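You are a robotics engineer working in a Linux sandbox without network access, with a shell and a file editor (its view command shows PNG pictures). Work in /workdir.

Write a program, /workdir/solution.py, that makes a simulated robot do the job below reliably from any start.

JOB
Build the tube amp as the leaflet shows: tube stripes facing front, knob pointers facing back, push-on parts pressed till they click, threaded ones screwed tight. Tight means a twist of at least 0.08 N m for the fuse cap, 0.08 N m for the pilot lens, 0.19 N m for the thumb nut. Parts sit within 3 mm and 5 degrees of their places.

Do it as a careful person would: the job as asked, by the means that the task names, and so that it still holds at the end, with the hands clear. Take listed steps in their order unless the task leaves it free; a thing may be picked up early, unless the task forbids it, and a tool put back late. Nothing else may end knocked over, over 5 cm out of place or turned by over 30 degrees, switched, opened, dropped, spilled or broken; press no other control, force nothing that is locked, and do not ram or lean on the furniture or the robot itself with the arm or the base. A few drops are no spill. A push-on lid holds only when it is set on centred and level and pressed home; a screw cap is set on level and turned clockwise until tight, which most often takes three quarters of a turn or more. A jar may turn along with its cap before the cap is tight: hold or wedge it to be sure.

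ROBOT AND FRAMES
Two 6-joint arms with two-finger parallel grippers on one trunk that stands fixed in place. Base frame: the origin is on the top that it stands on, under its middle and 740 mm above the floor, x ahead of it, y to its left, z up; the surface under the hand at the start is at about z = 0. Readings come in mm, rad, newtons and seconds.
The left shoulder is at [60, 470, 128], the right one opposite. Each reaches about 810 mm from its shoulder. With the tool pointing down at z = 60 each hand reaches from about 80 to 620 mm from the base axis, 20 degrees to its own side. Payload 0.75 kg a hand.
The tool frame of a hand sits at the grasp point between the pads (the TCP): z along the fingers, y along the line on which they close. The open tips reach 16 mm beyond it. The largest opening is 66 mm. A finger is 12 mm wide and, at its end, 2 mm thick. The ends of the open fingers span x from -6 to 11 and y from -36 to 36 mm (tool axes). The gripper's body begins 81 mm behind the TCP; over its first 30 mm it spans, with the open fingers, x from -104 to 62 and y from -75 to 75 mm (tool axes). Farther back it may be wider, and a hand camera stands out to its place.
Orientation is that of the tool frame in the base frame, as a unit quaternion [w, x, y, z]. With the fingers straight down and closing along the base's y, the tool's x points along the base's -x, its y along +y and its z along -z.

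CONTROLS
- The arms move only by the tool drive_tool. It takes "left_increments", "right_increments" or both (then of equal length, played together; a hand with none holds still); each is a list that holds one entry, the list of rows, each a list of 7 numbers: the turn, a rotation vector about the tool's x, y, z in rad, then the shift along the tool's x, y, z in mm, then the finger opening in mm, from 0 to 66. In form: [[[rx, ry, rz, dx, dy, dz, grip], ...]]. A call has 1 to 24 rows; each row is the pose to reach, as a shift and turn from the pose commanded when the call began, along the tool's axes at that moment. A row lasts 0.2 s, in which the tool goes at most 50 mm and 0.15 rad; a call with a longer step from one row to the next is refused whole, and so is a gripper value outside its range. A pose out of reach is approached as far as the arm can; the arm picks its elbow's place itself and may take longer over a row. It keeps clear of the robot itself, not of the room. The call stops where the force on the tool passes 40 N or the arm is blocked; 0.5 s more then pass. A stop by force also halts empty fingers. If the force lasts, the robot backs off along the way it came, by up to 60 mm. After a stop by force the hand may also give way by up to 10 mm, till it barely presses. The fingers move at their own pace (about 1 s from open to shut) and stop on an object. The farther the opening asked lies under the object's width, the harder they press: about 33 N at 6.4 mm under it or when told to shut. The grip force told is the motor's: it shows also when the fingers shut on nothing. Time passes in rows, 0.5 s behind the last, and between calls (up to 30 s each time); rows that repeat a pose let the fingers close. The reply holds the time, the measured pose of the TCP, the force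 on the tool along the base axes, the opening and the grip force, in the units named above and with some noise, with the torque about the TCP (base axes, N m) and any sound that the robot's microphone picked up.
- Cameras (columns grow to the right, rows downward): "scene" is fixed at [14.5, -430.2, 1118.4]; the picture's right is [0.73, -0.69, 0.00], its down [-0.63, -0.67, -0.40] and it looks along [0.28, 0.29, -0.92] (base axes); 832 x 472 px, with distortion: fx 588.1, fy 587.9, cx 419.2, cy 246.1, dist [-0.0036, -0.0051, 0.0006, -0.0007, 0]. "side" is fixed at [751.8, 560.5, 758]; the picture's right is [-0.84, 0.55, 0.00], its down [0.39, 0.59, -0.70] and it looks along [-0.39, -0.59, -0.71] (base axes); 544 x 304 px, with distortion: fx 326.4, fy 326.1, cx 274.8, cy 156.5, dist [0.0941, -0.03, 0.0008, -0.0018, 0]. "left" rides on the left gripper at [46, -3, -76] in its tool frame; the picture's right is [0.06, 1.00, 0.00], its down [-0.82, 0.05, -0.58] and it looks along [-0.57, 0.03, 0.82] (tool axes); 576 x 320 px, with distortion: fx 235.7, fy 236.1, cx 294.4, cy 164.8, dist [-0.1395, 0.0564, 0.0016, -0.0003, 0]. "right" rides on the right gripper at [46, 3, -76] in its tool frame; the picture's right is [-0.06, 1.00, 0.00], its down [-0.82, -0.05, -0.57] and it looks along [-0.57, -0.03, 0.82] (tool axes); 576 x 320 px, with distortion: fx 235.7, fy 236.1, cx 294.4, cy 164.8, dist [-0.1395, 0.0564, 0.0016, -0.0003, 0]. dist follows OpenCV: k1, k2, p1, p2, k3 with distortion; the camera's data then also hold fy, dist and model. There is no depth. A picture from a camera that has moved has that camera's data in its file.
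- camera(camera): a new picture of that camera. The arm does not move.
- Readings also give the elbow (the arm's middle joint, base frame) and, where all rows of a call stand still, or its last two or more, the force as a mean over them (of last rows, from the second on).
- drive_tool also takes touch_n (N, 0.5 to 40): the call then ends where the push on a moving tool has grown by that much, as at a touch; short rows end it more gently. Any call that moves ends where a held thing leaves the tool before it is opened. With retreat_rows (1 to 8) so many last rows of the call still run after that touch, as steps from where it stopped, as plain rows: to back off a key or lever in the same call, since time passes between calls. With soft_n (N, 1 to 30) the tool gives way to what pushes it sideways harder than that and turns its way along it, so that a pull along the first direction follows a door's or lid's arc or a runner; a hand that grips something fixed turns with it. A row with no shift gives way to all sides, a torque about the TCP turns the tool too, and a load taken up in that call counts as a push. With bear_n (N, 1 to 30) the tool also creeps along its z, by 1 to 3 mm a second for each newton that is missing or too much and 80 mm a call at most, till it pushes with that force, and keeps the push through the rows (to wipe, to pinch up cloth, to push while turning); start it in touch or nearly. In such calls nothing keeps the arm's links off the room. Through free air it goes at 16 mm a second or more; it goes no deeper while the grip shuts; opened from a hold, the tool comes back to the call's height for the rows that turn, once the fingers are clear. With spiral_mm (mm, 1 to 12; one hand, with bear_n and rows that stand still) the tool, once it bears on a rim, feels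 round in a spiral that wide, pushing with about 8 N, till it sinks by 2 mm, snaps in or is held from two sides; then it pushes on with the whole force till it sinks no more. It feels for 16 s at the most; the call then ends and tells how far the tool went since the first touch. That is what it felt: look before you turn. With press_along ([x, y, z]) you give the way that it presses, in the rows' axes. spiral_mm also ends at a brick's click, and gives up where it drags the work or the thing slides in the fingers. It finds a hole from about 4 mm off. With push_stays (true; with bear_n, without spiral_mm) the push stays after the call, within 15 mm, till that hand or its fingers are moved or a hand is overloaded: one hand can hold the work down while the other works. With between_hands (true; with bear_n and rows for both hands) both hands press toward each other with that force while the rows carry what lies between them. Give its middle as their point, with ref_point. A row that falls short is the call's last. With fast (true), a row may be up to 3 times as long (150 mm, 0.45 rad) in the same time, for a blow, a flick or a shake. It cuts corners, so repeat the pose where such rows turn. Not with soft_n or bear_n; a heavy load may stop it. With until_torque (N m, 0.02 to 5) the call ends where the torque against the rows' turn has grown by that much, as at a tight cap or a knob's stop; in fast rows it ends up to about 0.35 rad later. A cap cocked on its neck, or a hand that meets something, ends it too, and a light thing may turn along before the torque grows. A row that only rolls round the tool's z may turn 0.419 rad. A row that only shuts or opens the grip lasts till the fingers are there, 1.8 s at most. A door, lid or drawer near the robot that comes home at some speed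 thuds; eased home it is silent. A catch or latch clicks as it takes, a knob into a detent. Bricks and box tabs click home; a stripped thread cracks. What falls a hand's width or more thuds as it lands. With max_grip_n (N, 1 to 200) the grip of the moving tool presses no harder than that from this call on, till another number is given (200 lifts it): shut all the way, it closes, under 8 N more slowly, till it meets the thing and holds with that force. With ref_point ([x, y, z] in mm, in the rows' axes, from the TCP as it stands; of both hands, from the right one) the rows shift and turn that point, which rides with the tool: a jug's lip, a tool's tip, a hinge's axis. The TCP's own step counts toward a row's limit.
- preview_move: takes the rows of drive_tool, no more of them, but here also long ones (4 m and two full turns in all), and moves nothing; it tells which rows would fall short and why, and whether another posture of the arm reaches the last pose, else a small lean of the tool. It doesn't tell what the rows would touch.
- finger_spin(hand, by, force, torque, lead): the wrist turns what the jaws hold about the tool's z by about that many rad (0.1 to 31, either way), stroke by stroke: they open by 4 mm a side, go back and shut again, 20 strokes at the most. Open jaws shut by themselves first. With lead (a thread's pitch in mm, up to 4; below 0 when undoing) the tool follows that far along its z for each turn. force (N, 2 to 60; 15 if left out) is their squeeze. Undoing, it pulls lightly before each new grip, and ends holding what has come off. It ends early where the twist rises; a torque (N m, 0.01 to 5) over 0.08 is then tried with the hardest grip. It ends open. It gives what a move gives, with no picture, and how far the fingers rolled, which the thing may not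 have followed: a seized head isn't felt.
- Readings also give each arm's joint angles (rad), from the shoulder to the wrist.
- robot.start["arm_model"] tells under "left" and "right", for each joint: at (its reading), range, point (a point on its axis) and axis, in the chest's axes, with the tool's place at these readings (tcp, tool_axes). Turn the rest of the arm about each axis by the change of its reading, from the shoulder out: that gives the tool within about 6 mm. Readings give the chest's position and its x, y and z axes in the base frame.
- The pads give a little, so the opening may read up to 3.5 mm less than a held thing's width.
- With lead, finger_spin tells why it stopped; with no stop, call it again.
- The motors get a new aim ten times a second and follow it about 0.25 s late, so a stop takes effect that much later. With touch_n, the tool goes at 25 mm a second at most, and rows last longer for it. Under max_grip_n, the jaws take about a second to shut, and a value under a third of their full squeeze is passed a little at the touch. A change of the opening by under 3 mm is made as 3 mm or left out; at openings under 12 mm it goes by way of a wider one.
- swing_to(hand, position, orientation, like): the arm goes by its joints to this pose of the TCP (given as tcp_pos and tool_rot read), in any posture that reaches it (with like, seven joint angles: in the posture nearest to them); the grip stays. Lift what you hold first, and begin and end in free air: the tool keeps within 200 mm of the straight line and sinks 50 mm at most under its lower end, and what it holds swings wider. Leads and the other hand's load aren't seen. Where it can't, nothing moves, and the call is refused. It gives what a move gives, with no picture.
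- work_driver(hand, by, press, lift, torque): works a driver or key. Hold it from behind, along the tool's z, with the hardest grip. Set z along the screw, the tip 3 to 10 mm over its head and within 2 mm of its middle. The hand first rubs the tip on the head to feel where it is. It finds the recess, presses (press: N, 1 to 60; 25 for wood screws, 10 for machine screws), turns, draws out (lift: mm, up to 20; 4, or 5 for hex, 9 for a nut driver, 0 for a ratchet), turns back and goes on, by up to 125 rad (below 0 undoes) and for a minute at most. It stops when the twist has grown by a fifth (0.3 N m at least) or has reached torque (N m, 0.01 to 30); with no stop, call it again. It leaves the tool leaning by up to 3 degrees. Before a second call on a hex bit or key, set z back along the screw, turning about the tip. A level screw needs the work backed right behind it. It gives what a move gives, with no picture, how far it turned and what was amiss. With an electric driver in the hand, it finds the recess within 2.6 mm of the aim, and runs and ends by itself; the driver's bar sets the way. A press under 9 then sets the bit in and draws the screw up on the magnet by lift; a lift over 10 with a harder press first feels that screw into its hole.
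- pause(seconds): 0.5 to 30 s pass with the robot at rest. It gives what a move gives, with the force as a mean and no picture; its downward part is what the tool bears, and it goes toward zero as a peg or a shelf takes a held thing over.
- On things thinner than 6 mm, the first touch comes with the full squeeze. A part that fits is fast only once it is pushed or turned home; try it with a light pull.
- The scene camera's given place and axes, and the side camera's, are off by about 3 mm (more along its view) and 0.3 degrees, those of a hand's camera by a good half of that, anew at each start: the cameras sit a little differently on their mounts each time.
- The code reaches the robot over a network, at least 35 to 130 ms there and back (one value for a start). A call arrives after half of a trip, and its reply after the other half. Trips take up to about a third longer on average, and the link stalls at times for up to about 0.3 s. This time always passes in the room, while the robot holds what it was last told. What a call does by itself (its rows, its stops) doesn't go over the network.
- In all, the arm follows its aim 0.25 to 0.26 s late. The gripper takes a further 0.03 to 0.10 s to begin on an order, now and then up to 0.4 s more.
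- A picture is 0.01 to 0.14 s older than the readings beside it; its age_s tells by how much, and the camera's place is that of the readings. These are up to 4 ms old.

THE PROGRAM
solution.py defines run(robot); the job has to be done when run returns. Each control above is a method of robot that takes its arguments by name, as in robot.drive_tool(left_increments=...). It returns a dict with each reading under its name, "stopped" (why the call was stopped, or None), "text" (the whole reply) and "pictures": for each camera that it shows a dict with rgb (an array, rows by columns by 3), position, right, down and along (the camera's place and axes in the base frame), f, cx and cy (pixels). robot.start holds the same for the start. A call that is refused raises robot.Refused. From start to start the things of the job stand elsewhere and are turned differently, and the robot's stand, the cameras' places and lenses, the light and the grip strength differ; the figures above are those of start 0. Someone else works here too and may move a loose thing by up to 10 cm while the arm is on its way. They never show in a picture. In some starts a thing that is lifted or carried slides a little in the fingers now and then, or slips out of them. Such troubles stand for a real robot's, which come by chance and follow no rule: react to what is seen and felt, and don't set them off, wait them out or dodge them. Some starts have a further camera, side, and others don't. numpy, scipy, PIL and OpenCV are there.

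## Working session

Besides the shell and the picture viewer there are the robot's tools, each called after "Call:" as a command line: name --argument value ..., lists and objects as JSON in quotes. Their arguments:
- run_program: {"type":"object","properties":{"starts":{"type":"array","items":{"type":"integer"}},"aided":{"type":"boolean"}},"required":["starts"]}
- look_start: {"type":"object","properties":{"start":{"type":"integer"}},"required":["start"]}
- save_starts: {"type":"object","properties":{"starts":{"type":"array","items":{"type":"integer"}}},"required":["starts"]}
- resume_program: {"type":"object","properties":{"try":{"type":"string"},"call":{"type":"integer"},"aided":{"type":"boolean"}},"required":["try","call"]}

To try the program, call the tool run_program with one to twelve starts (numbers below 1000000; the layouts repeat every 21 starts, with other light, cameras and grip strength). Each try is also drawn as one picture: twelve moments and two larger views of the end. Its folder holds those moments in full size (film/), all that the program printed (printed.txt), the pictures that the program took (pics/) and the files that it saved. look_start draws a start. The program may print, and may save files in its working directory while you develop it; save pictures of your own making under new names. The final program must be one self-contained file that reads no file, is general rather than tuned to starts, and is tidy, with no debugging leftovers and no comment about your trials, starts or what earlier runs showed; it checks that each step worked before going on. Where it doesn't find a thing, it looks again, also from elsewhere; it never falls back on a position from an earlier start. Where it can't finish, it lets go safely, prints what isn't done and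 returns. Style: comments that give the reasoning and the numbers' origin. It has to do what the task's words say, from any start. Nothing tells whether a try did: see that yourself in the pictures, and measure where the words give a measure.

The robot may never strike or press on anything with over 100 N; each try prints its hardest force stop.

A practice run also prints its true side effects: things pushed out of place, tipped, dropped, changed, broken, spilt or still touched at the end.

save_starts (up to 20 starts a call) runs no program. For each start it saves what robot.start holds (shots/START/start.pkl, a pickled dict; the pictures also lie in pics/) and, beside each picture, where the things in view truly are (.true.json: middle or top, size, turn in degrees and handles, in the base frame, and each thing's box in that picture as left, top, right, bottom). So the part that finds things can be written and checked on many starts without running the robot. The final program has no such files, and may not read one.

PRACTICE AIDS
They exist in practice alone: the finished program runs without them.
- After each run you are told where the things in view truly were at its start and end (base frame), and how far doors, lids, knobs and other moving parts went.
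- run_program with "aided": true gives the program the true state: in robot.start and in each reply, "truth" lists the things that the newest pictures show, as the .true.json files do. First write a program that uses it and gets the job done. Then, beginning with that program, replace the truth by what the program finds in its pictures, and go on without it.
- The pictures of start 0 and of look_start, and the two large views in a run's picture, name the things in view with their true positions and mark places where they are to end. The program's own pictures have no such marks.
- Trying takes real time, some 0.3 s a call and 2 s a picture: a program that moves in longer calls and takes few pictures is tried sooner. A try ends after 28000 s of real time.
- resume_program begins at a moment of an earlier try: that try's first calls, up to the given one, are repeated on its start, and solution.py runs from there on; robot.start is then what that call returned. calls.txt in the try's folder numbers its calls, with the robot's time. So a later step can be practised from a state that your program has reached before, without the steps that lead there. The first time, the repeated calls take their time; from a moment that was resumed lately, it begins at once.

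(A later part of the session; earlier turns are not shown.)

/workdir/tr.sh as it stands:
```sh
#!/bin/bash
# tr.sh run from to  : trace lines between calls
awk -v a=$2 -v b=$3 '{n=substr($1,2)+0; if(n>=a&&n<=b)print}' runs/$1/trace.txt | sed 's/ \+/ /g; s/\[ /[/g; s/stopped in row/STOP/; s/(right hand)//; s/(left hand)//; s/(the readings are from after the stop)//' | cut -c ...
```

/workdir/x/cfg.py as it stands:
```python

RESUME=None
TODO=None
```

```bash
cd /workdir && ./tr.sh 036_start144 128 232 165 | grep -v "travel\|look [lr]\|FILL TR" | cut -c1-165 | head -64
```

```text
[133] FIND_PARTS missing [] guard@[352. -473. 27.] ax[-0. 4. 100.] rectifier@[307. 307. 65.] ax[2. -0. 100.] pilot lens@[444. -393. 27.] ax[-27. 10. 96.] fuse cap@[3
[137] EXAMINE pilot lens v2 [153, 20, 100]
[137] EXAMINE fuse cap v2 [87, 1, 100]
[137] INSPECT pilot lens@[445. -393. 25.] ax[-0. 0. 100.] 
[137] SEAT 0 fuse cap
[142] EXAMINE fuse cap v2 [142, 13, 100]
[142] INSPECT fuse cap@[374. -413. 20.] ax[7. -100. 0.] 
[142] PLAN fuse cap right cost 3.2 tilt 45/45 at [-1.8 0.2 29.8] to seat stroke 1.6
[147] SIGHT True 0.89 moved [0.6 0. 0.4 0.1 -0.1 0.4] 
[148] r grip>move_to 1 t403 p[344.2 54.7 49.9] w34.0 F[1.6 -1.1 4. ] Tz0.00/0.13 
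[149] r grip>move_to 5 t405 p[342.1 56.1 28.8] w34.2 F[-1.7 -2.1 13.6] Tz0.23/0.12 
[150] r grip>settle 2 t406 p[342.2 56.2 28.5] w34.2 F[2.3 -0.9 21.6] Tz0.44/0.13 
[151] r grip>settle 2 t407 p[342.2 56.1 28.3] w33.8 F[0.9 -2. 25.8] Tz0.59/0.11 
[152] r grip>settle 2 t408 p[342.1 56.2 28.3] w34.2 F[2.4 -1.2 29. ] Tz0.76/-0.03 
[153] r grip>settle 2 t409 p[342.2 56. 28.1] w34.0 F[3.3 2.9 32.7] Tz0.93/-0.19 
[154] r grip>set_fingers 1 t410 p[341.7 52.8 28.3] w29.6 F[0.1 0.5 0.4] Tz0.05/-0.12 STOP 1 : the force on the tool passed its limit at 48 N 
[155] r open_and_rise>set_fingers 1 t411 p[341.7 52.9 28.3] w37.6 F[-0.6 1. 0.4] Tz0.04/-0.14 
[156] r open_and_rise>move_to 4 t412 p[342.5 54.9 60.1] w37.6 F[0. -0.6 -6.9] Tz0.00/-0.15 
[156] PRINT Trouble: the fingers missed the fuse cap.
[158] SEAT 0 fuse cap
[163] EXAMINE fuse cap v2 [51, 2, 100]
[165] EXAMINE fuse cap v3 [65, 1, 100]
[165] INSPECT TROUBLE the fuse cap@[333. -396. 21.] ax[-68. 41. -60.] 
[165] PRINT Trouble: the fuse cap is not where it seemed to be.
[179] FIND_PARTS missing [] fuse cap@[262. -329. 13.] ax[-24. 40. -89.]
[184] EXAMINE fuse cap v2 [85, 1, 100]
[187] EXAMINE fuse cap v3 [90, 0, 100]
[190] EXAMINE fuse cap v4 [92, 6, 100]
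[193] EXAMINE fuse cap v5 [92, 9, 100]
[193] INSPECT TROUBLE the fuse cap@[262. -329. 15.] ax[2. -0. -100.] 
[193] FIND_PARTS missing [] fuse cap@[392. -351. 22.] ax[-91. -40. 5.]
[198] EXAMINE fuse cap v2 [131, 22, 100]
[198] INSPECT fuse cap@[393. -351. 20.] ax[-92. -40. -0.] 
[198] SEAT 0 fuse cap
[203] EXAMINE fuse cap v2 [135, 16, 100]
[203] INSPECT fuse cap@[392. -351. 20.] ax[-92. -40. -0.] 
[203] PLAN fuse cap right cost 5.0 tilt 31/60 at [-2.1 0.6 29.2] to seat stroke 1.0
[207] SIGHT True 0.82 moved [-0.7 1.3 -0.3 -0. -0.4 0.7] 
[208] r grip>move_to 1 t540 p[277.5 66.2 53.6] w34.6 F[0.8 -1.2 4.3] Tz0.01/0.08 
[209] r grip>move_to 5 t542 p[276.6 71.5 37.9] w34.6 F[-3.3 -4.3 17. ] Tz0.07/0.20 
[210] r grip>settle 2 t543 p[276.7 69.8 36.7] w35.3 F[-9.9 -5.5 27. ] Tz0.25/-0.06 
[211] r grip>settle 2 t544 p[276.3 70.5 37.3] w34.9 F[-2.1 -3.1 5. ] Tz0.02/0.19 STOP 2 : the force on the tool passed its limit at 40 N 
[211] PRINT Trouble: the right arm was stopped: STOP 2 : the force on the tool passed its limit at 40 N ; the commanded pose is now the measured one.
[214] SEAT 0 fuse cap
[218] EXAMINE fuse cap v2 [130, 16, 100]
[218] INSPECT fuse cap@[393. -351. 20.] ax[-92. -40. -0.] 
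[218] PLAN fuse cap right cost 5.1 tilt 61/30 at [-1.2 0.3 30.2] to [446.7 -337.8 8.6] stroke 0.0
[221] SIGHT True 0.82 moved [1.5 -3.2 -0.4 0.5 -0.2 2.2] 
[222] r grip>move_to 1 t574 p[277.8 67.1 47. ] w34.6 F[1.6 -0.6 6. ] Tz-0.02/-0.03 
[223] r grip>move_to 4 t576 p[274.6 70.4 37.7] w34.9 F[-1.2 -0.3 16.9] Tz0.21/-0.02 
[224] r grip>settle 2 t577 p[277.5 71.7 35.4] w35.1 F[-2.7 -2. 24.7] Tz0.30/0.06 
[225] r grip>settle 2 t578 p[277.3 71.7 35.2] w34.9 F[-4. -3.4 30.9] Tz0.56/-0.05 
[226] r grip>settle 2 t579 p[277.4 71.8 35. ] w35.1 F[-3. -3.4 39. ] Tz0.80/-0.13 
[227] r grip>settle 2 t580 p[278.1 73.1 35.8] w34.6 F[0.3 -1.8 -1. ] Tz0.03/0.10 STOP 2 : the force on the tool passed its limit at 53 N 
[227] PRINT Trouble: the right arm was stopped: STOP 2 : the force on the tool passed its limit at 53 N ; the commanded pose is now the measured one.
[230] SEAT 0 fuse cap
```

```bash
cd /workdir && wc -l src/*.py && cat go.sh && cat build.py
```

```text
   170 src/a_geometry.py
    91 src/b_body.py
   250 src/c_view.py
   191 src/d_shapes.py
   175 src/e_arm.py
   314 src/e_things.py
   413 src/f_cell.py
   213 src/g_plan.py
   201 src/h_hands.py
   176 src/i_job.py
  2194 total
#!/bin/bash
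# go.sh "RESUME" "TODO" [extra]
printf "\nRESUME=$1\nTODO=$2\n" > x/cfg.py; python3 build.py x/dev.py x/cfg.py x/r.py $3
import sys,glob,re
def core():
    return ''.join(open(f).read() for f in sorted(glob.glob('/workdir/src/*.py')))
if __name__=='__main__':
    s=core()
    open('/workdir/core.py','w').write(s)
    for extra in sys.argv[1:]: s+='\n'+open(extra).read()
    open('/workdir/solution.py','w').write(s.rstrip()+'\n')
    compile(s,'solution.py','exec'); print(len(s.splitlines()),'lines')
```

```bash
cd /workdir && cat src/a_geometry.py src/b_body.py src/c_view.py
```

```text
"""Builds the tube amp of the leaflet with two arms.

Units are mm, rad, N and s. A pose is a 4 x 4 matrix; "world" is the base frame as the cameras see it.
"""
import itertools
from dataclasses import dataclass, field

import cv2
import numpy as np
from scipy.linalg import block_diag
from scipy.spatial.transform import Rotation

# ------------------------------------------------------------------------------------------------
# Geometry
# ------------------------------------------------------------------------------------------------

X, Y, Z = np.eye(3)
rad = np.radians
norm = np.linalg.norm
inv = np.linalg.inv


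class Trouble(Exception):
    """A step did not work; its caller may try it again in another way."""


def unit(v):
    return v / np.maximum(norm(v, axis=-1, keepdims=True), 1e-12)


def angle_between(a, b):
    return np.arccos(np.clip((unit(a) * unit(b)).sum(-1), -1, 1))


def wrap(angle):
    return (angle + np.pi) % (2 * np.pi) - np.pi


def pose(position=(0, 0, 0), rotation=np.eye(3)):
    """One pose, or a stack of them."""
    position = np.asarray(position, float)
    out = np.zeros(np.broadcast_shapes(position.shape[:-1], rotation.shape[:-2]) + (4, 4))
    out[..., :3, :3], out[..., :3, 3], out[..., 3, 3] = rotation, position, 1
    return out


def shift(x=0.0, y=0.0, z=0.0):
    return pose(np.stack(np.broadcast_arrays(x, y, z), -1))


def rotation(vector):
    vector = np.asarray(vector, float)
    return Rotation.from_rotvec(vector.reshape(-1, 3)).as_matrix().reshape(vector.shape[:-1] + (3, 3))


def rotation_vector(matrix):
    return Rotation.from_matrix(matrix.reshape(-1, 3, 3)).as_rotvec().reshape(matrix.shape[:-2] + (3,))


def turn(axis, angle):
    return pose(rotation=rotation(np.multiply.outer(angle, axis)))


def apply(frame, points):
    return np.asarray(points, float) @ np.swapaxes(frame[..., :3, :3], -1, -2) + frame[..., None, :3, 3]


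def place_of(frame):
    return frame[..., :3, 3]


def axis_of(frame):
    return frame[..., :3, 2]


def yaw_of(frame):
    return np.arctan2(frame[..., 1, 0], frame[..., 0, 0])


def nudged(frame, twist):
    """The frame turned about its own origin and shifted, by (turn, shift) along the outer axes."""
    twist = np.asarray(twist, float)
    return pose(place_of(frame) + twist[..., 3:], rotation(twist[..., :3]) @ frame[..., :3, :3])


def twist_between(start, end):
    """The (turn, shift) for which nudged(start, ...) is end."""
    turned = rotation_vector(end[..., :3, :3] @ np.swapaxes(start[..., :3, :3], -1, -2))
    return np.concatenate([turned, place_of(end) - place_of(start)], -1)


def aligned(frame, direction):
    """The frame with its z turned onto the direction by the shortest way."""
    about = np.cross(axis_of(frame), direction)
    return nudged(frame, np.r_[unit(about) * angle_between(axis_of(frame), direction), 0, 0, 0])


def skew(v):
    return np.array([[0, -v[2], v[1]], [v[2], 0, -v[0]], [-v[1], v[0], 0]])


def carried(offset):
    """Maps a twist at one point of a rigid body to the twist at a point that far from it."""
    out = np.eye(6)
    out[3:, :3] = -skew(offset)
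    return out


def spread(degrees, mm):
    """A twist's covariance from the standard deviations of its turn and shift."""
    return np.diag(np.r_[rad(np.broadcast_to(degrees, 3)), np.broadcast_to(mm, 3)] ** 2)


@dataclass(eq=False)
class Solid:
    """A box, or a cylinder along its z, centred on its frame."""
    frame: np.ndarray
    half: np.ndarray
    round: bool = False

    def moved(self, frame):
        return Solid(frame @ self.frame, self.half, self.round)

    def local(self, points):
        return (points - place_of(self.frame)) @ self.frame[:3, :3]

    def distance(self, points):
        """Signed distance of the points from the surface."""
        p = np.abs(self.local(points))
        if self.round:
            over = np.stack([np.hypot(p[..., 0], p[..., 1]), p[..., 2]], -1) - self.half[1:]
        else:
            over = p - self.half
        return norm(np.maximum(over, 0), axis=-1) + np.minimum(over.max(-1), 0)

    def hides(self, points, eye, grow=0.0):
        """Whether the line of sight from the eye passes through the solid before it reaches each point."""
        start, half = self.local(eye), self.half + grow
        ray = self.local(points) - start + 1e-9
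        ends = np.stack([(-half - start) / ray, (half - start) / ray])
        enter, leave = ends.min(0).max(-1), ends.max(0).min(-1)
        if self.round:
            a, b = (ray[..., :2] ** 2).sum(-1), ray[..., :2] @ start[:2]
            root = np.sqrt(np.maximum(b * b - a * (start[:2] @ start[:2] - half[0] ** 2), 0))
            enter, leave = np.maximum(enter, (-b - root) / a), np.minimum(leave, (-b + root) / a)
        return (enter < leave) & (leave > 0) & ((1 - enter) * norm(ray, axis=-1) > 1.5 + 3 * max(grow, 0))


def box(xs, ys, zs):
    spans = np.array([xs, ys, zs], float)
    return Solid(pose(spans.mean(1)), np.abs(spans[:, 1] - spans[:, 0]) / 2)


def cylinder(x, y, zs, radius):
    return Solid(shift(x, y, np.mean(zs)), np.array([radius, radius, abs(zs[1] - zs[0]) / 2]), True)


def clearance(solids, centres, radii):
    """The least gap between the solids and each set of spheres (centres: ... x n x 3)."""
    radii = np.broadcast_to(radii, centres.shape[-2])
    sets = centres.reshape(-1, len(radii), 3)
    gaps = np.full(len(sets), 25.0)  # larger gaps all count the same
    low, high = (sets - radii[:, None]).min(1), (sets + radii[:, None]).max(1)
    for solid in solids:
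        reach = np.abs(solid.frame[:3, :3]) @ solid.half
        near = np.maximum(low - place_of(solid.frame) - reach, place_of(solid.frame) - reach - high).max(1) < np.maximum(gaps, 0)
        if near.any():
            gaps[near] = np.minimum(gaps[near], (solid.distance(sets[near]) - radii).min(1))
    return gaps.reshape(centres.shape[:-2])


# ------------------------------------------------------------------------------------------------
# The arms' and hands' shape
# ------------------------------------------------------------------------------------------------

# Link lengths as in robot.start["arm_model"], taken at zero angles: the upper arm has a crank.
UPPER_ARM, CRANK, FOREARM, WRIST_TO_TCP = np.hypot(59.55, 300), np.arctan2(59.55, 300), 300.0, 199.8
JOINT_AXES = (Z, Y, Y, Z, Y, Z)
JOINT_LINKS = ((0, 0, 0), (0, 0, 0), (59.55, 0, 300), (0, 0, 200), (0, 0, 100), (0, 0, WRIST_TO_TCP))
# Inside the true ranges by about 0.12 rad, and away from the stretched elbow and the straight wrist.
JOINT_LOW = np.array([-2.0, -1.2, 0.45, -2.9, 0.22, -2.92])
JOINT_HIGH = np.array([2.0, 1.10, 2.9, 2.9, 2.08, 2.92])
HAND_DOWN = turn(Y, np.pi)
FULL_OPENING = 66.0
TIP, PAD = 16.0, 2.5  # the finger tips reach this far beyond the TCP, and their middle lies at this x

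# A finger's sections from tip to root, measured in pictures of one hand taken by the other:
# z, x from, x to, and the inner and outer face counted from the tip's inner face.
FINGER = np.array([[16, -4, 8, 0, 2], [0, -8, 13, 1, 8], [-14, -12, 17, 2.5, 14], [-34, -20, 22, 4, 22],
                   [-55, -29, 32, 6, 27], [-78, -24, 26, 6, 27]], float)


def joint_frames(shoulder, joints):
    """The frame after each joint; the last one is the tool's."""
    frames, frame = [], pose(shoulder)
    for i, (axis, link) in enumerate(zip(JOINT_AXES, JOINT_LINKS)):
        frame = frame @ pose(link) @ turn(axis, joints[..., i])
        frames.append(frame)
    return frames


def jacobian(shoulder, joints):
    """The tool's twist for a small turn of each joint."""
    frames = joint_frames(shoulder, joints)
    axes = np.array([frame[:3, :3] @ axis for frame, axis in zip(frames, JOINT_AXES)])
    levers = place_of(frames[-1]) - np.array([place_of(frame) for frame in frames])
    return np.hstack([axes, np.cross(axes, levers)]).T


def solve_joints(shoulder, tool):
    """Joint angles for the tool's poses with the elbow up and the wrist bent down; nan where out of reach."""
    x, y, z = np.moveaxis(place_of(tool) - WRIST_TO_TCP * axis_of(tool) - shoulder, -1, 0)
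    out, far = np.hypot(x, y), np.sqrt(x * x + y * y + z * z)
    with np.errstate(invalid="ignore"):
        lift = np.arctan2(out, z) - CRANK - np.arccos((UPPER_ARM ** 2 + far ** 2 - FOREARM ** 2) / (2 * UPPER_ARM * far))
        elbow = np.pi + CRANK - np.arccos((UPPER_ARM ** 2 + FOREARM ** 2 - far ** 2) / (2 * UPPER_ARM * FOREARM))
    waist = np.arctan2(y, x)
    m = turn(Y, -np.nan_to_num(lift + elbow)) @ turn(Z, -waist) @ tool
    return np.stack([waist, lift, elbow, np.arctan2(m[..., 1, 2], m[..., 0, 2]),
                     np.arccos(np.clip(m[..., 2, 2], -1, 1)), np.arctan2(m[..., 2, 1], -m[..., 2, 0])], -1)


def joint_slack(joints):
    """How far the tightest joint is inside its working range; below zero if it is outside.
    The wrist also keeps 50 mm off the waist's axis, over which the arm would whirl round."""
    out = UPPER_ARM * np.sin(joints[..., 1] + CRANK) + FOREARM * np.sin(joints[..., 1] + joints[..., 2])
    return np.nan_to_num(np.minimum(np.minimum(joints - JOINT_LOW, JOINT_HIGH - joints).min(-1), (out - 50) / 200), nan=-1.0)


def finger_spheres():
    """One finger, filled with spheres: rows of x, y from the inner face, z and radius."""
    rows = []
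    for z in (15, 12, 8, 3, -3, -11, -21, -33, -47, -64):
        x0, x1, inner, outer = (np.interp(z, FINGER[::-1, 0], FINGER[::-1, i]) for i in range(1, 5))
        radius = (outer - inner) / 2
        count = int(np.clip(np.ceil((x1 - x0) / (2 * radius)), 3, 4))
        rows += [(x, inner + radius, z, radius) for x in np.linspace(x0 + radius, x1 - radius, count)]
    return np.array(rows)


FINGER_SPHERES = finger_spheres()
# Rail, hand camera, camera bracket opposite it and wrist, within the task's bounds of the gripper's body.
BODY_SPHERES = np.array([(x, y, -95, 19) for x in (-22, 11) for y in np.linspace(-60, 60, 7)]
                        + [(32, 0, -86, 12), (49, 0, -85, 15), (-50, 0, -116, 18), (-66, 0, -116, 20)]
                        + [(x, y, z, 17) for x, z in ((-88, -102), (-80, -124)) for y in (-9, 9)]
                        + [(0, 0, z, 37) for z in (-125, -150, -175, -200)], float)


def hand_spheres(opening):
    """The hand as spheres in tool axes: rows of x, y, z and radius."""
    finger = FINGER_SPHERES + [0, opening / 2, 0, 0]
    return np.vstack([finger, finger * [1, -1, 1, 1], BODY_SPHERES])


def arm_spheres(shoulder, joints):
    """Centres and radii of spheres that cover the forearm and the upper arm."""
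    frames = joint_frames(shoulder, joints)
    root, elbow, wrist = (place_of(frames[i])[..., None, :] for i in (1, 2, 4))
    along = np.linspace(0, 1, 8)[:, None]
    return np.concatenate([root + along * (elbow - root), elbow + along * (wrist - elbow)], -2), np.full(16, 42.0)


# ------------------------------------------------------------------------------------------------
# Pictures, and fitting the edges of a model to them
# ------------------------------------------------------------------------------------------------

PAINTS = ("red", "blue", "green", "orange", "brass", "grey", "dark", "glint")


def paint_maps(rgb):
    """Which of the paints each pixel may be, a bit for each. Ratios of colours don't change with the light: the grey table has
    about 0.1 for log red/green and -0.13 for log blue/green in every camera, the boards' wood 0.33 and -0.43."""
    red, green, blue = np.moveaxis(cv2.GaussianBlur(np.log(rgb + 12), (0, 0), 0.8), -1, 0)
    warm, cold = red - green, blue - green
    grey, dark = (warm < 0.45) & (np.abs(cold + 0.1) < 0.21), (warm < 0.6) & (cold < 0.1) & (green < np.log(65))
    glint = cv2.dilate(np.abs(cv2.Laplacian(blue, -1)), np.ones((3, 3))) > 0.1
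    return np.packbits([warm > 0.7, cold > 0.2, (warm < -0.15) & (cold < -0.2), (warm > 0.48) & (cold < -0.3),
                        (np.abs(warm - 0.27) < 0.37) & (cold < -0.6), grey, dark, glint], 0, bitorder="little")[0]


def ring(x, y, z, radius, polarity=0, count=28):
    """Edge points of a level circle. An edge point is a row of position, tangent and polarity:
    +1 where the picture gets lighter outward, -1 where darker, 0 where that depends on the light."""
    a = np.linspace(0, 2 * np.pi, count, endpoint=False)
    c, s, zero = np.cos(a), np.sin(a), np.zeros(count)
    return np.c_[x + radius * c, y + radius * s, z + zero, -s, c, zero, polarity + zero]


def line(start, end, polarity=0, count=25):
    """Edge points of a straight line; "outward" is to its right, seen from above."""
    tangent = unit(np.subtract(end, start, dtype=float))
    return np.c_[np.linspace(start, end, count), np.tile(tangent, (count, 1)), np.full(count, polarity)]


def moved_edges(frame, edges):
    return np.c_[apply(frame, edges[:, :3]), edges[:, 3:6] @ frame[:3, :3].T, edges[:, 6]]


def camera_pose(picture):
    axes = np.array([picture["right"], picture["down"], picture["along"]], float).T
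    return pose(picture["position"], rotation(rotation_vector(axes)))


class View:
    """A picture with its lens and the camera's pose in the world."""

    def __init__(self, picture, camera):
        self.camera, self.frame = camera, camera_pose(picture)
        self.joints, self.tracked = None, False  # for a hand's camera: its arm's posture, and whether it made out the chassis
        rgb = np.asarray(picture["rgb"], np.float32)
        self.height, self.width = rgb.shape[:2]
        self.focal = np.array([picture["f"], picture.get("fy", picture["f"])], float)
        self.centre = np.array([picture["cx"], picture["cy"]], float)
        self.dist = np.array(picture.get("dist", np.zeros(5)), float)
        self.blocked = np.zeros(rgb.shape[:2], bool)
        # In logarithms an edge is as strong in the shade as in the light; the 25 keeps the grain of black down.
        self.log, self.paints = cv2.GaussianBlur(np.log(rgb + 25), (0, 0), 0.7), paint_maps(rgb)
        self.doubt = spread(0.3, 3)  # of the camera's pose
        self.known_slopes = {}

    @property
    def eye(self):
        return place_of(self.frame)

    def pixels(self, local):
        """Pixels of points given in the camera's axes; far outside the picture if they can't be seen."""
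        depth = np.maximum(local[..., 2], 1e-3)
        x, y = local[..., 0] / depth, local[..., 1] / depth
        k1, k2, p1, p2, k3 = self.dist
        r2 = np.minimum(x * x + y * y, 4.0)  # the lens polynomial holds only within the picture
        gain = 1 + r2 * (k1 + r2 * (k2 + r2 * k3))
        bent = np.stack([x * gain + 2 * p1 * x * y + p2 * (r2 + 2 * x * x),
                         y * gain + 2 * p2 * x * y + p1 * (r2 + 2 * y * y)], -1)
        return np.clip(bent * self.focal + self.centre, -5000, 5000)

    def project(self, points, frame=None):
        frame = self.frame if frame is None else frame
        return self.pixels((points - frame[..., None, :3, 3]) @ frame[..., :3, :3])

    def lookup(self, image, uv):
        """The image's values at the nearest pixels."""
        return image[np.clip(np.rint(uv[..., 1]), 0, self.height - 1).astype(int),
                     np.clip(np.rint(uv[..., 0]), 0, self.width - 1).astype(int)]

    def shows(self, uv):
        """Whether these pixels are in the picture and not covered by the hand's own fingers."""
        inside = (uv > 2).all(-1) & (uv[..., 0] < self.width - 3) & (uv[..., 1] < self.height - 3)
        return inside & ~self.lookup(self.blocked, uv)

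    def sees(self, points, solids=(), grow=0.0):
        seen = self.shows(self.project(points))
        for solid in solids:
            seen[seen] = ~solid.hides(points[seen], self.eye, grow)
        return seen

    def block_fingers(self, tool_in_camera, opening):
        """Masks the fingers, with three pixels to spare for the camera's mounting error."""
        mask = np.zeros(self.blocked.shape, np.uint8)
        for side in (-1, 1):
            rings = np.array([[(x, side * (opening / 2 + y), z) for x in (x0, x1) for y in (inner, outer)]
                              for z, x0, x1, inner, outer in FINGER])
            steps = np.linspace(rings[:-1], rings[1:], 5, axis=1).reshape(-1, 4, 3)
            for corners in np.concatenate([steps[:-1], steps[1:]], 1):
                local = apply(tool_in_camera, corners)
                if local[:, 2].min() > 5:
                    cv2.fillConvexPoly(mask, cv2.convexHull(np.rint(self.pixels(local)).astype(np.int32)), 1)
        self.blocked = cv2.dilate(mask, np.ones((7, 7), np.uint8)) > 0

    def normals(self, edges, frame=None):
        """Pixels of the edge points and the picture's directions across the edges."""
        uv = self.project(edges[..., :3], frame)
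        along = unit(self.project(edges[..., :3] + 0.2 * edges[..., 3:6], frame) - uv)
        return uv, np.stack([-along[..., 1], along[..., 0]], -1)

    def slopes(self, blur):
        """The direction of the strongest change of colour at each pixel, at full length only for clear edges."""
        if blur not in self.known_slopes:
            smooth = cv2.GaussianBlur(self.log, (0, 0), blur)
            both = np.stack([cv2.Sobel(smooth, -1, 1, 0), cv2.Sobel(smooth, -1, 0, 1)], -1) / 8
            channel = (both ** 2).sum(-1).argmax(-1)
            best = np.take_along_axis(both, channel[..., None, None], 2)[:, :, 0]
            best /= norm(best, axis=-1, keepdims=True) + 0.02
            best[self.blocked] = best[[0, -1]] = best[:, [0, -1]] = 0
            self.known_slopes[blur] = best.astype(np.float16)  # dozens of views are kept at a time
        return self.known_slopes[blur]

    def agreement(self, slopes, uv, across, polarity):
        """About 1 for an edge point on a picture's edge of its direction, about 0 anywhere else."""
        slope = self.lookup(slopes, uv).astype(float)
        crossing = (slope * across).sum(-1)
        return np.where(polarity == 0, 2.75 * np.abs(crossing) - 1.75 * norm(slope, axis=-1), crossing * polarity)

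    def find_edges(self, edges, reach):
        """Seeks each edge point across its edge, preferring near ones. Gives which were found, where, and the normals."""
        uv, across = self.normals(edges)
        steps = np.arange(-reach - 1, reach + 1.01, 0.5)
        grid = (uv[:, None] + steps[:, None] * across[:, None]).astype(np.float32)
        profile = cv2.remap(self.log, grid[..., 0], grid[..., 1], cv2.INTER_CUBIC, borderMode=cv2.BORDER_REPLICATE)
        change = profile[:, 2:] - profile[:, :-2]
        strength = norm(change, axis=2) * (change.sum(2) * edges[:, 6:7] >= 0)
        before, here, after, steps = strength[:, :-2], strength[:, 1:-1], strength[:, 2:], steps[2:-2]
        score = np.where((here > before) & (here >= after), np.minimum(here, 0.25), 0) * np.exp(-0.85 * (steps / reach) ** 2)
        best = np.arange(len(edges)), score.argmax(1)
        fraction = 0.25 * (before[best] - after[best]) / np.minimum(before[best] - 2 * here[best] + after[best], -1e-6)
        found = score[best] > 0.035
        return found, (uv + (steps[best[1]] + fraction)[:, None] * across)[found], across[found]

    def find_dots(self, points, reach):
        """Seeks small dark dots. Gives which were found, and where."""
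        grey = cv2.transform(self.log, np.full((1, 3), 1 / 3))
        darkness = cv2.GaussianBlur(grey, (0, 0), 2.2) - cv2.GaussianBlur(grey, (0, 0), 0.6)
        steps = np.arange(-reach, reach + 0.01, 0.25)
        offsets = np.stack(np.meshgrid(steps, steps), -1).reshape(-1, 2)
        grid = (self.project(points)[:, None] + offsets).astype(np.float32)
        values = cv2.remap(darkness, grid[..., 0], grid[..., 1], cv2.INTER_CUBIC)
        best = values.argmax(1)
        found = (np.abs(offsets[best]).max(1) < reach) & (values.max(1) > 0.025)
        return found, grid[np.arange(len(points)), best][found]


def likeness(view, shape, frames, blur):
    """For each of a stack of poses: how well the shape's edges and paints agree with the picture, from 0
    to about 1, and what share of it is in the picture."""
    frames, edges, spots = shape.sketches(frames, view.eye)
    cameras = inv(frames) @ view.frame
    uv, across = view.normals(edges, cameras)
    shown = view.shows(uv)
    score = (view.agreement(view.slopes(blur), uv, across, edges[..., 6]) * shown).sum(-1) / (shown.sum(-1) + 1)
    if spots is not None:
        uv, paint = view.project(spots[..., :3], cameras), spots[..., 3].astype(int)
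        counted = view.shows(uv) & (paint >= 0)
        right = (view.lookup(view.paints, uv) >> paint) % 2 == 1
        score = (0.15 + 0.85 * score) * (0.25 + 0.75 * ((right & counted).sum(-1) + 0.7) / (counted.sum(-1) + 1))
    return score, shown.mean(-1)


def robust_step(residuals, size, prior_offset, prior_weight, scale, noise=1.0):
    """One Gauss-Newton step for `size` unknowns with a prior, in which far-off residuals count little.
    residuals(step) gives pixels for a stack of steps. Returns the step and the information in the residuals."""
    table = residuals(np.vstack([np.zeros(size), 1e-4 * np.eye(size)]))
    slope = (table[0] - table[1:]).T / 1e-4
    weight = 1 / (1 + (table[0] / scale) ** 2) / noise ** 2
    information = slope.T @ (slope * weight[:, None])
    return np.linalg.solve(information + prior_weight,
                           slope.T @ (weight * table[0]) - prior_weight @ prior_offset), information


@dataclass
class Fit:
    frame: np.ndarray
    information: np.ndarray  # what the picture alone tells on the frame's twist
    hits: int  # marks that lie on the picture's own
    share: float

    def alone(self, prior, covariance):
        """Takes the prior out of the fit again. Gives the twist that the picture alone speaks for, and its covariance."""
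        noise = inv(self.information + 1e-3 * inv(covariance))
        return noise @ (self.information + inv(covariance)) @ twist_between(prior, self.frame), noise


def fit(view, shape, prior, covariance, solids=()):
    """Moves a shape from its prior pose till its edges and dots meet the picture's. None if too little of it is in view."""
    def visible(frame):
        edges, dots = shape.marks(apply(inv(frame), [view.eye])[0])
        places = apply(frame, dots)
        near = norm(places - view.eye, axis=1) < 1.25 * view.focal[0]  # farther dots are under 2 px
        return edges[view.sees(apply(frame, edges[:, :3]), solids)], dots[near & view.sees(places, solids)]

    def cameras(frame, twists):
        return inv(nudged(frame, twists)) @ view.frame

    weight, (edges, dots) = inv(covariance), visible(prior)
    if len(edges) < 20:
        return None

    # The less is known, the more poses are drawn from the prior; each is also slid across the picture.
    some = edges[::1 + len(edges) // 200]
    draws = np.random.default_rng(0).multivariate_normal(np.zeros(6), covariance, 300)
    blur = np.median(np.std(view.project(some[:, :3], cameras(prior, draws[:30])), axis=0).max(-1))
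    draws = np.vstack([np.zeros(6), draws[:int(np.clip(blur ** 2, 0, 300))]])
    reach = int(np.clip(2 * blur, 4, 12)) // 2 * 2
    slides, starts = np.mgrid[-reach:reach + 1:2, -reach:reach + 1:2].reshape(2, -1).T, []
    for draw, uv, across in zip(draws, *view.normals(some, cameras(prior, draws))):
        score = view.agreement(view.slopes(1.3), uv + slides[:, None], across, some[:, 6]).mean(-1)
        starts.append((score.max(), nudged(prior, draw), uv + slides[score.argmax()]))

    fits = []
    for _, frame, wanted in sorted(starts, key=lambda start: -start[0])[:4]:
        step, _ = robust_step(lambda d: (wanted - view.project(some[:, :3], cameras(frame, d))).reshape(len(d), -1),
                              6, twist_between(prior, frame), weight, 1e3)
        frame = nudged(frame, step)
        for reach in (4, 3, 2, 2):
            edges, dots = visible(frame)
            if len(edges) < 20:
                break
            on_edge, edge_uv, across = view.find_edges(moved_edges(frame, edges), reach)
            on_dot, dot_uv = view.find_dots(apply(frame, dots), min(reach, 3)) if len(dots) else ([], np.zeros((0, 2)))

            def residuals(d):
                frames = cameras(frame, d)
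                return np.hstack([((edge_uv - view.project(edges[on_edge, :3], frames)) * across).sum(-1),
                                  1.5 * (dot_uv - view.project(dots[on_dot], frames)).reshape(len(d), -1)])
            for _ in range(3):
                step, information = robust_step(residuals, 6, twist_between(prior, frame), weight, 0.3 * reach)
                frame = nudged(frame, step)
        else:
            hits = int((np.abs(residuals(np.zeros((1, 6)))) < 0.8).sum())
            fits.append(Fit(frame, information, hits, hits / (len(edges) + 2 * len(dots))))
    return max(fits, key=lambda found: found.hits, default=None)
```

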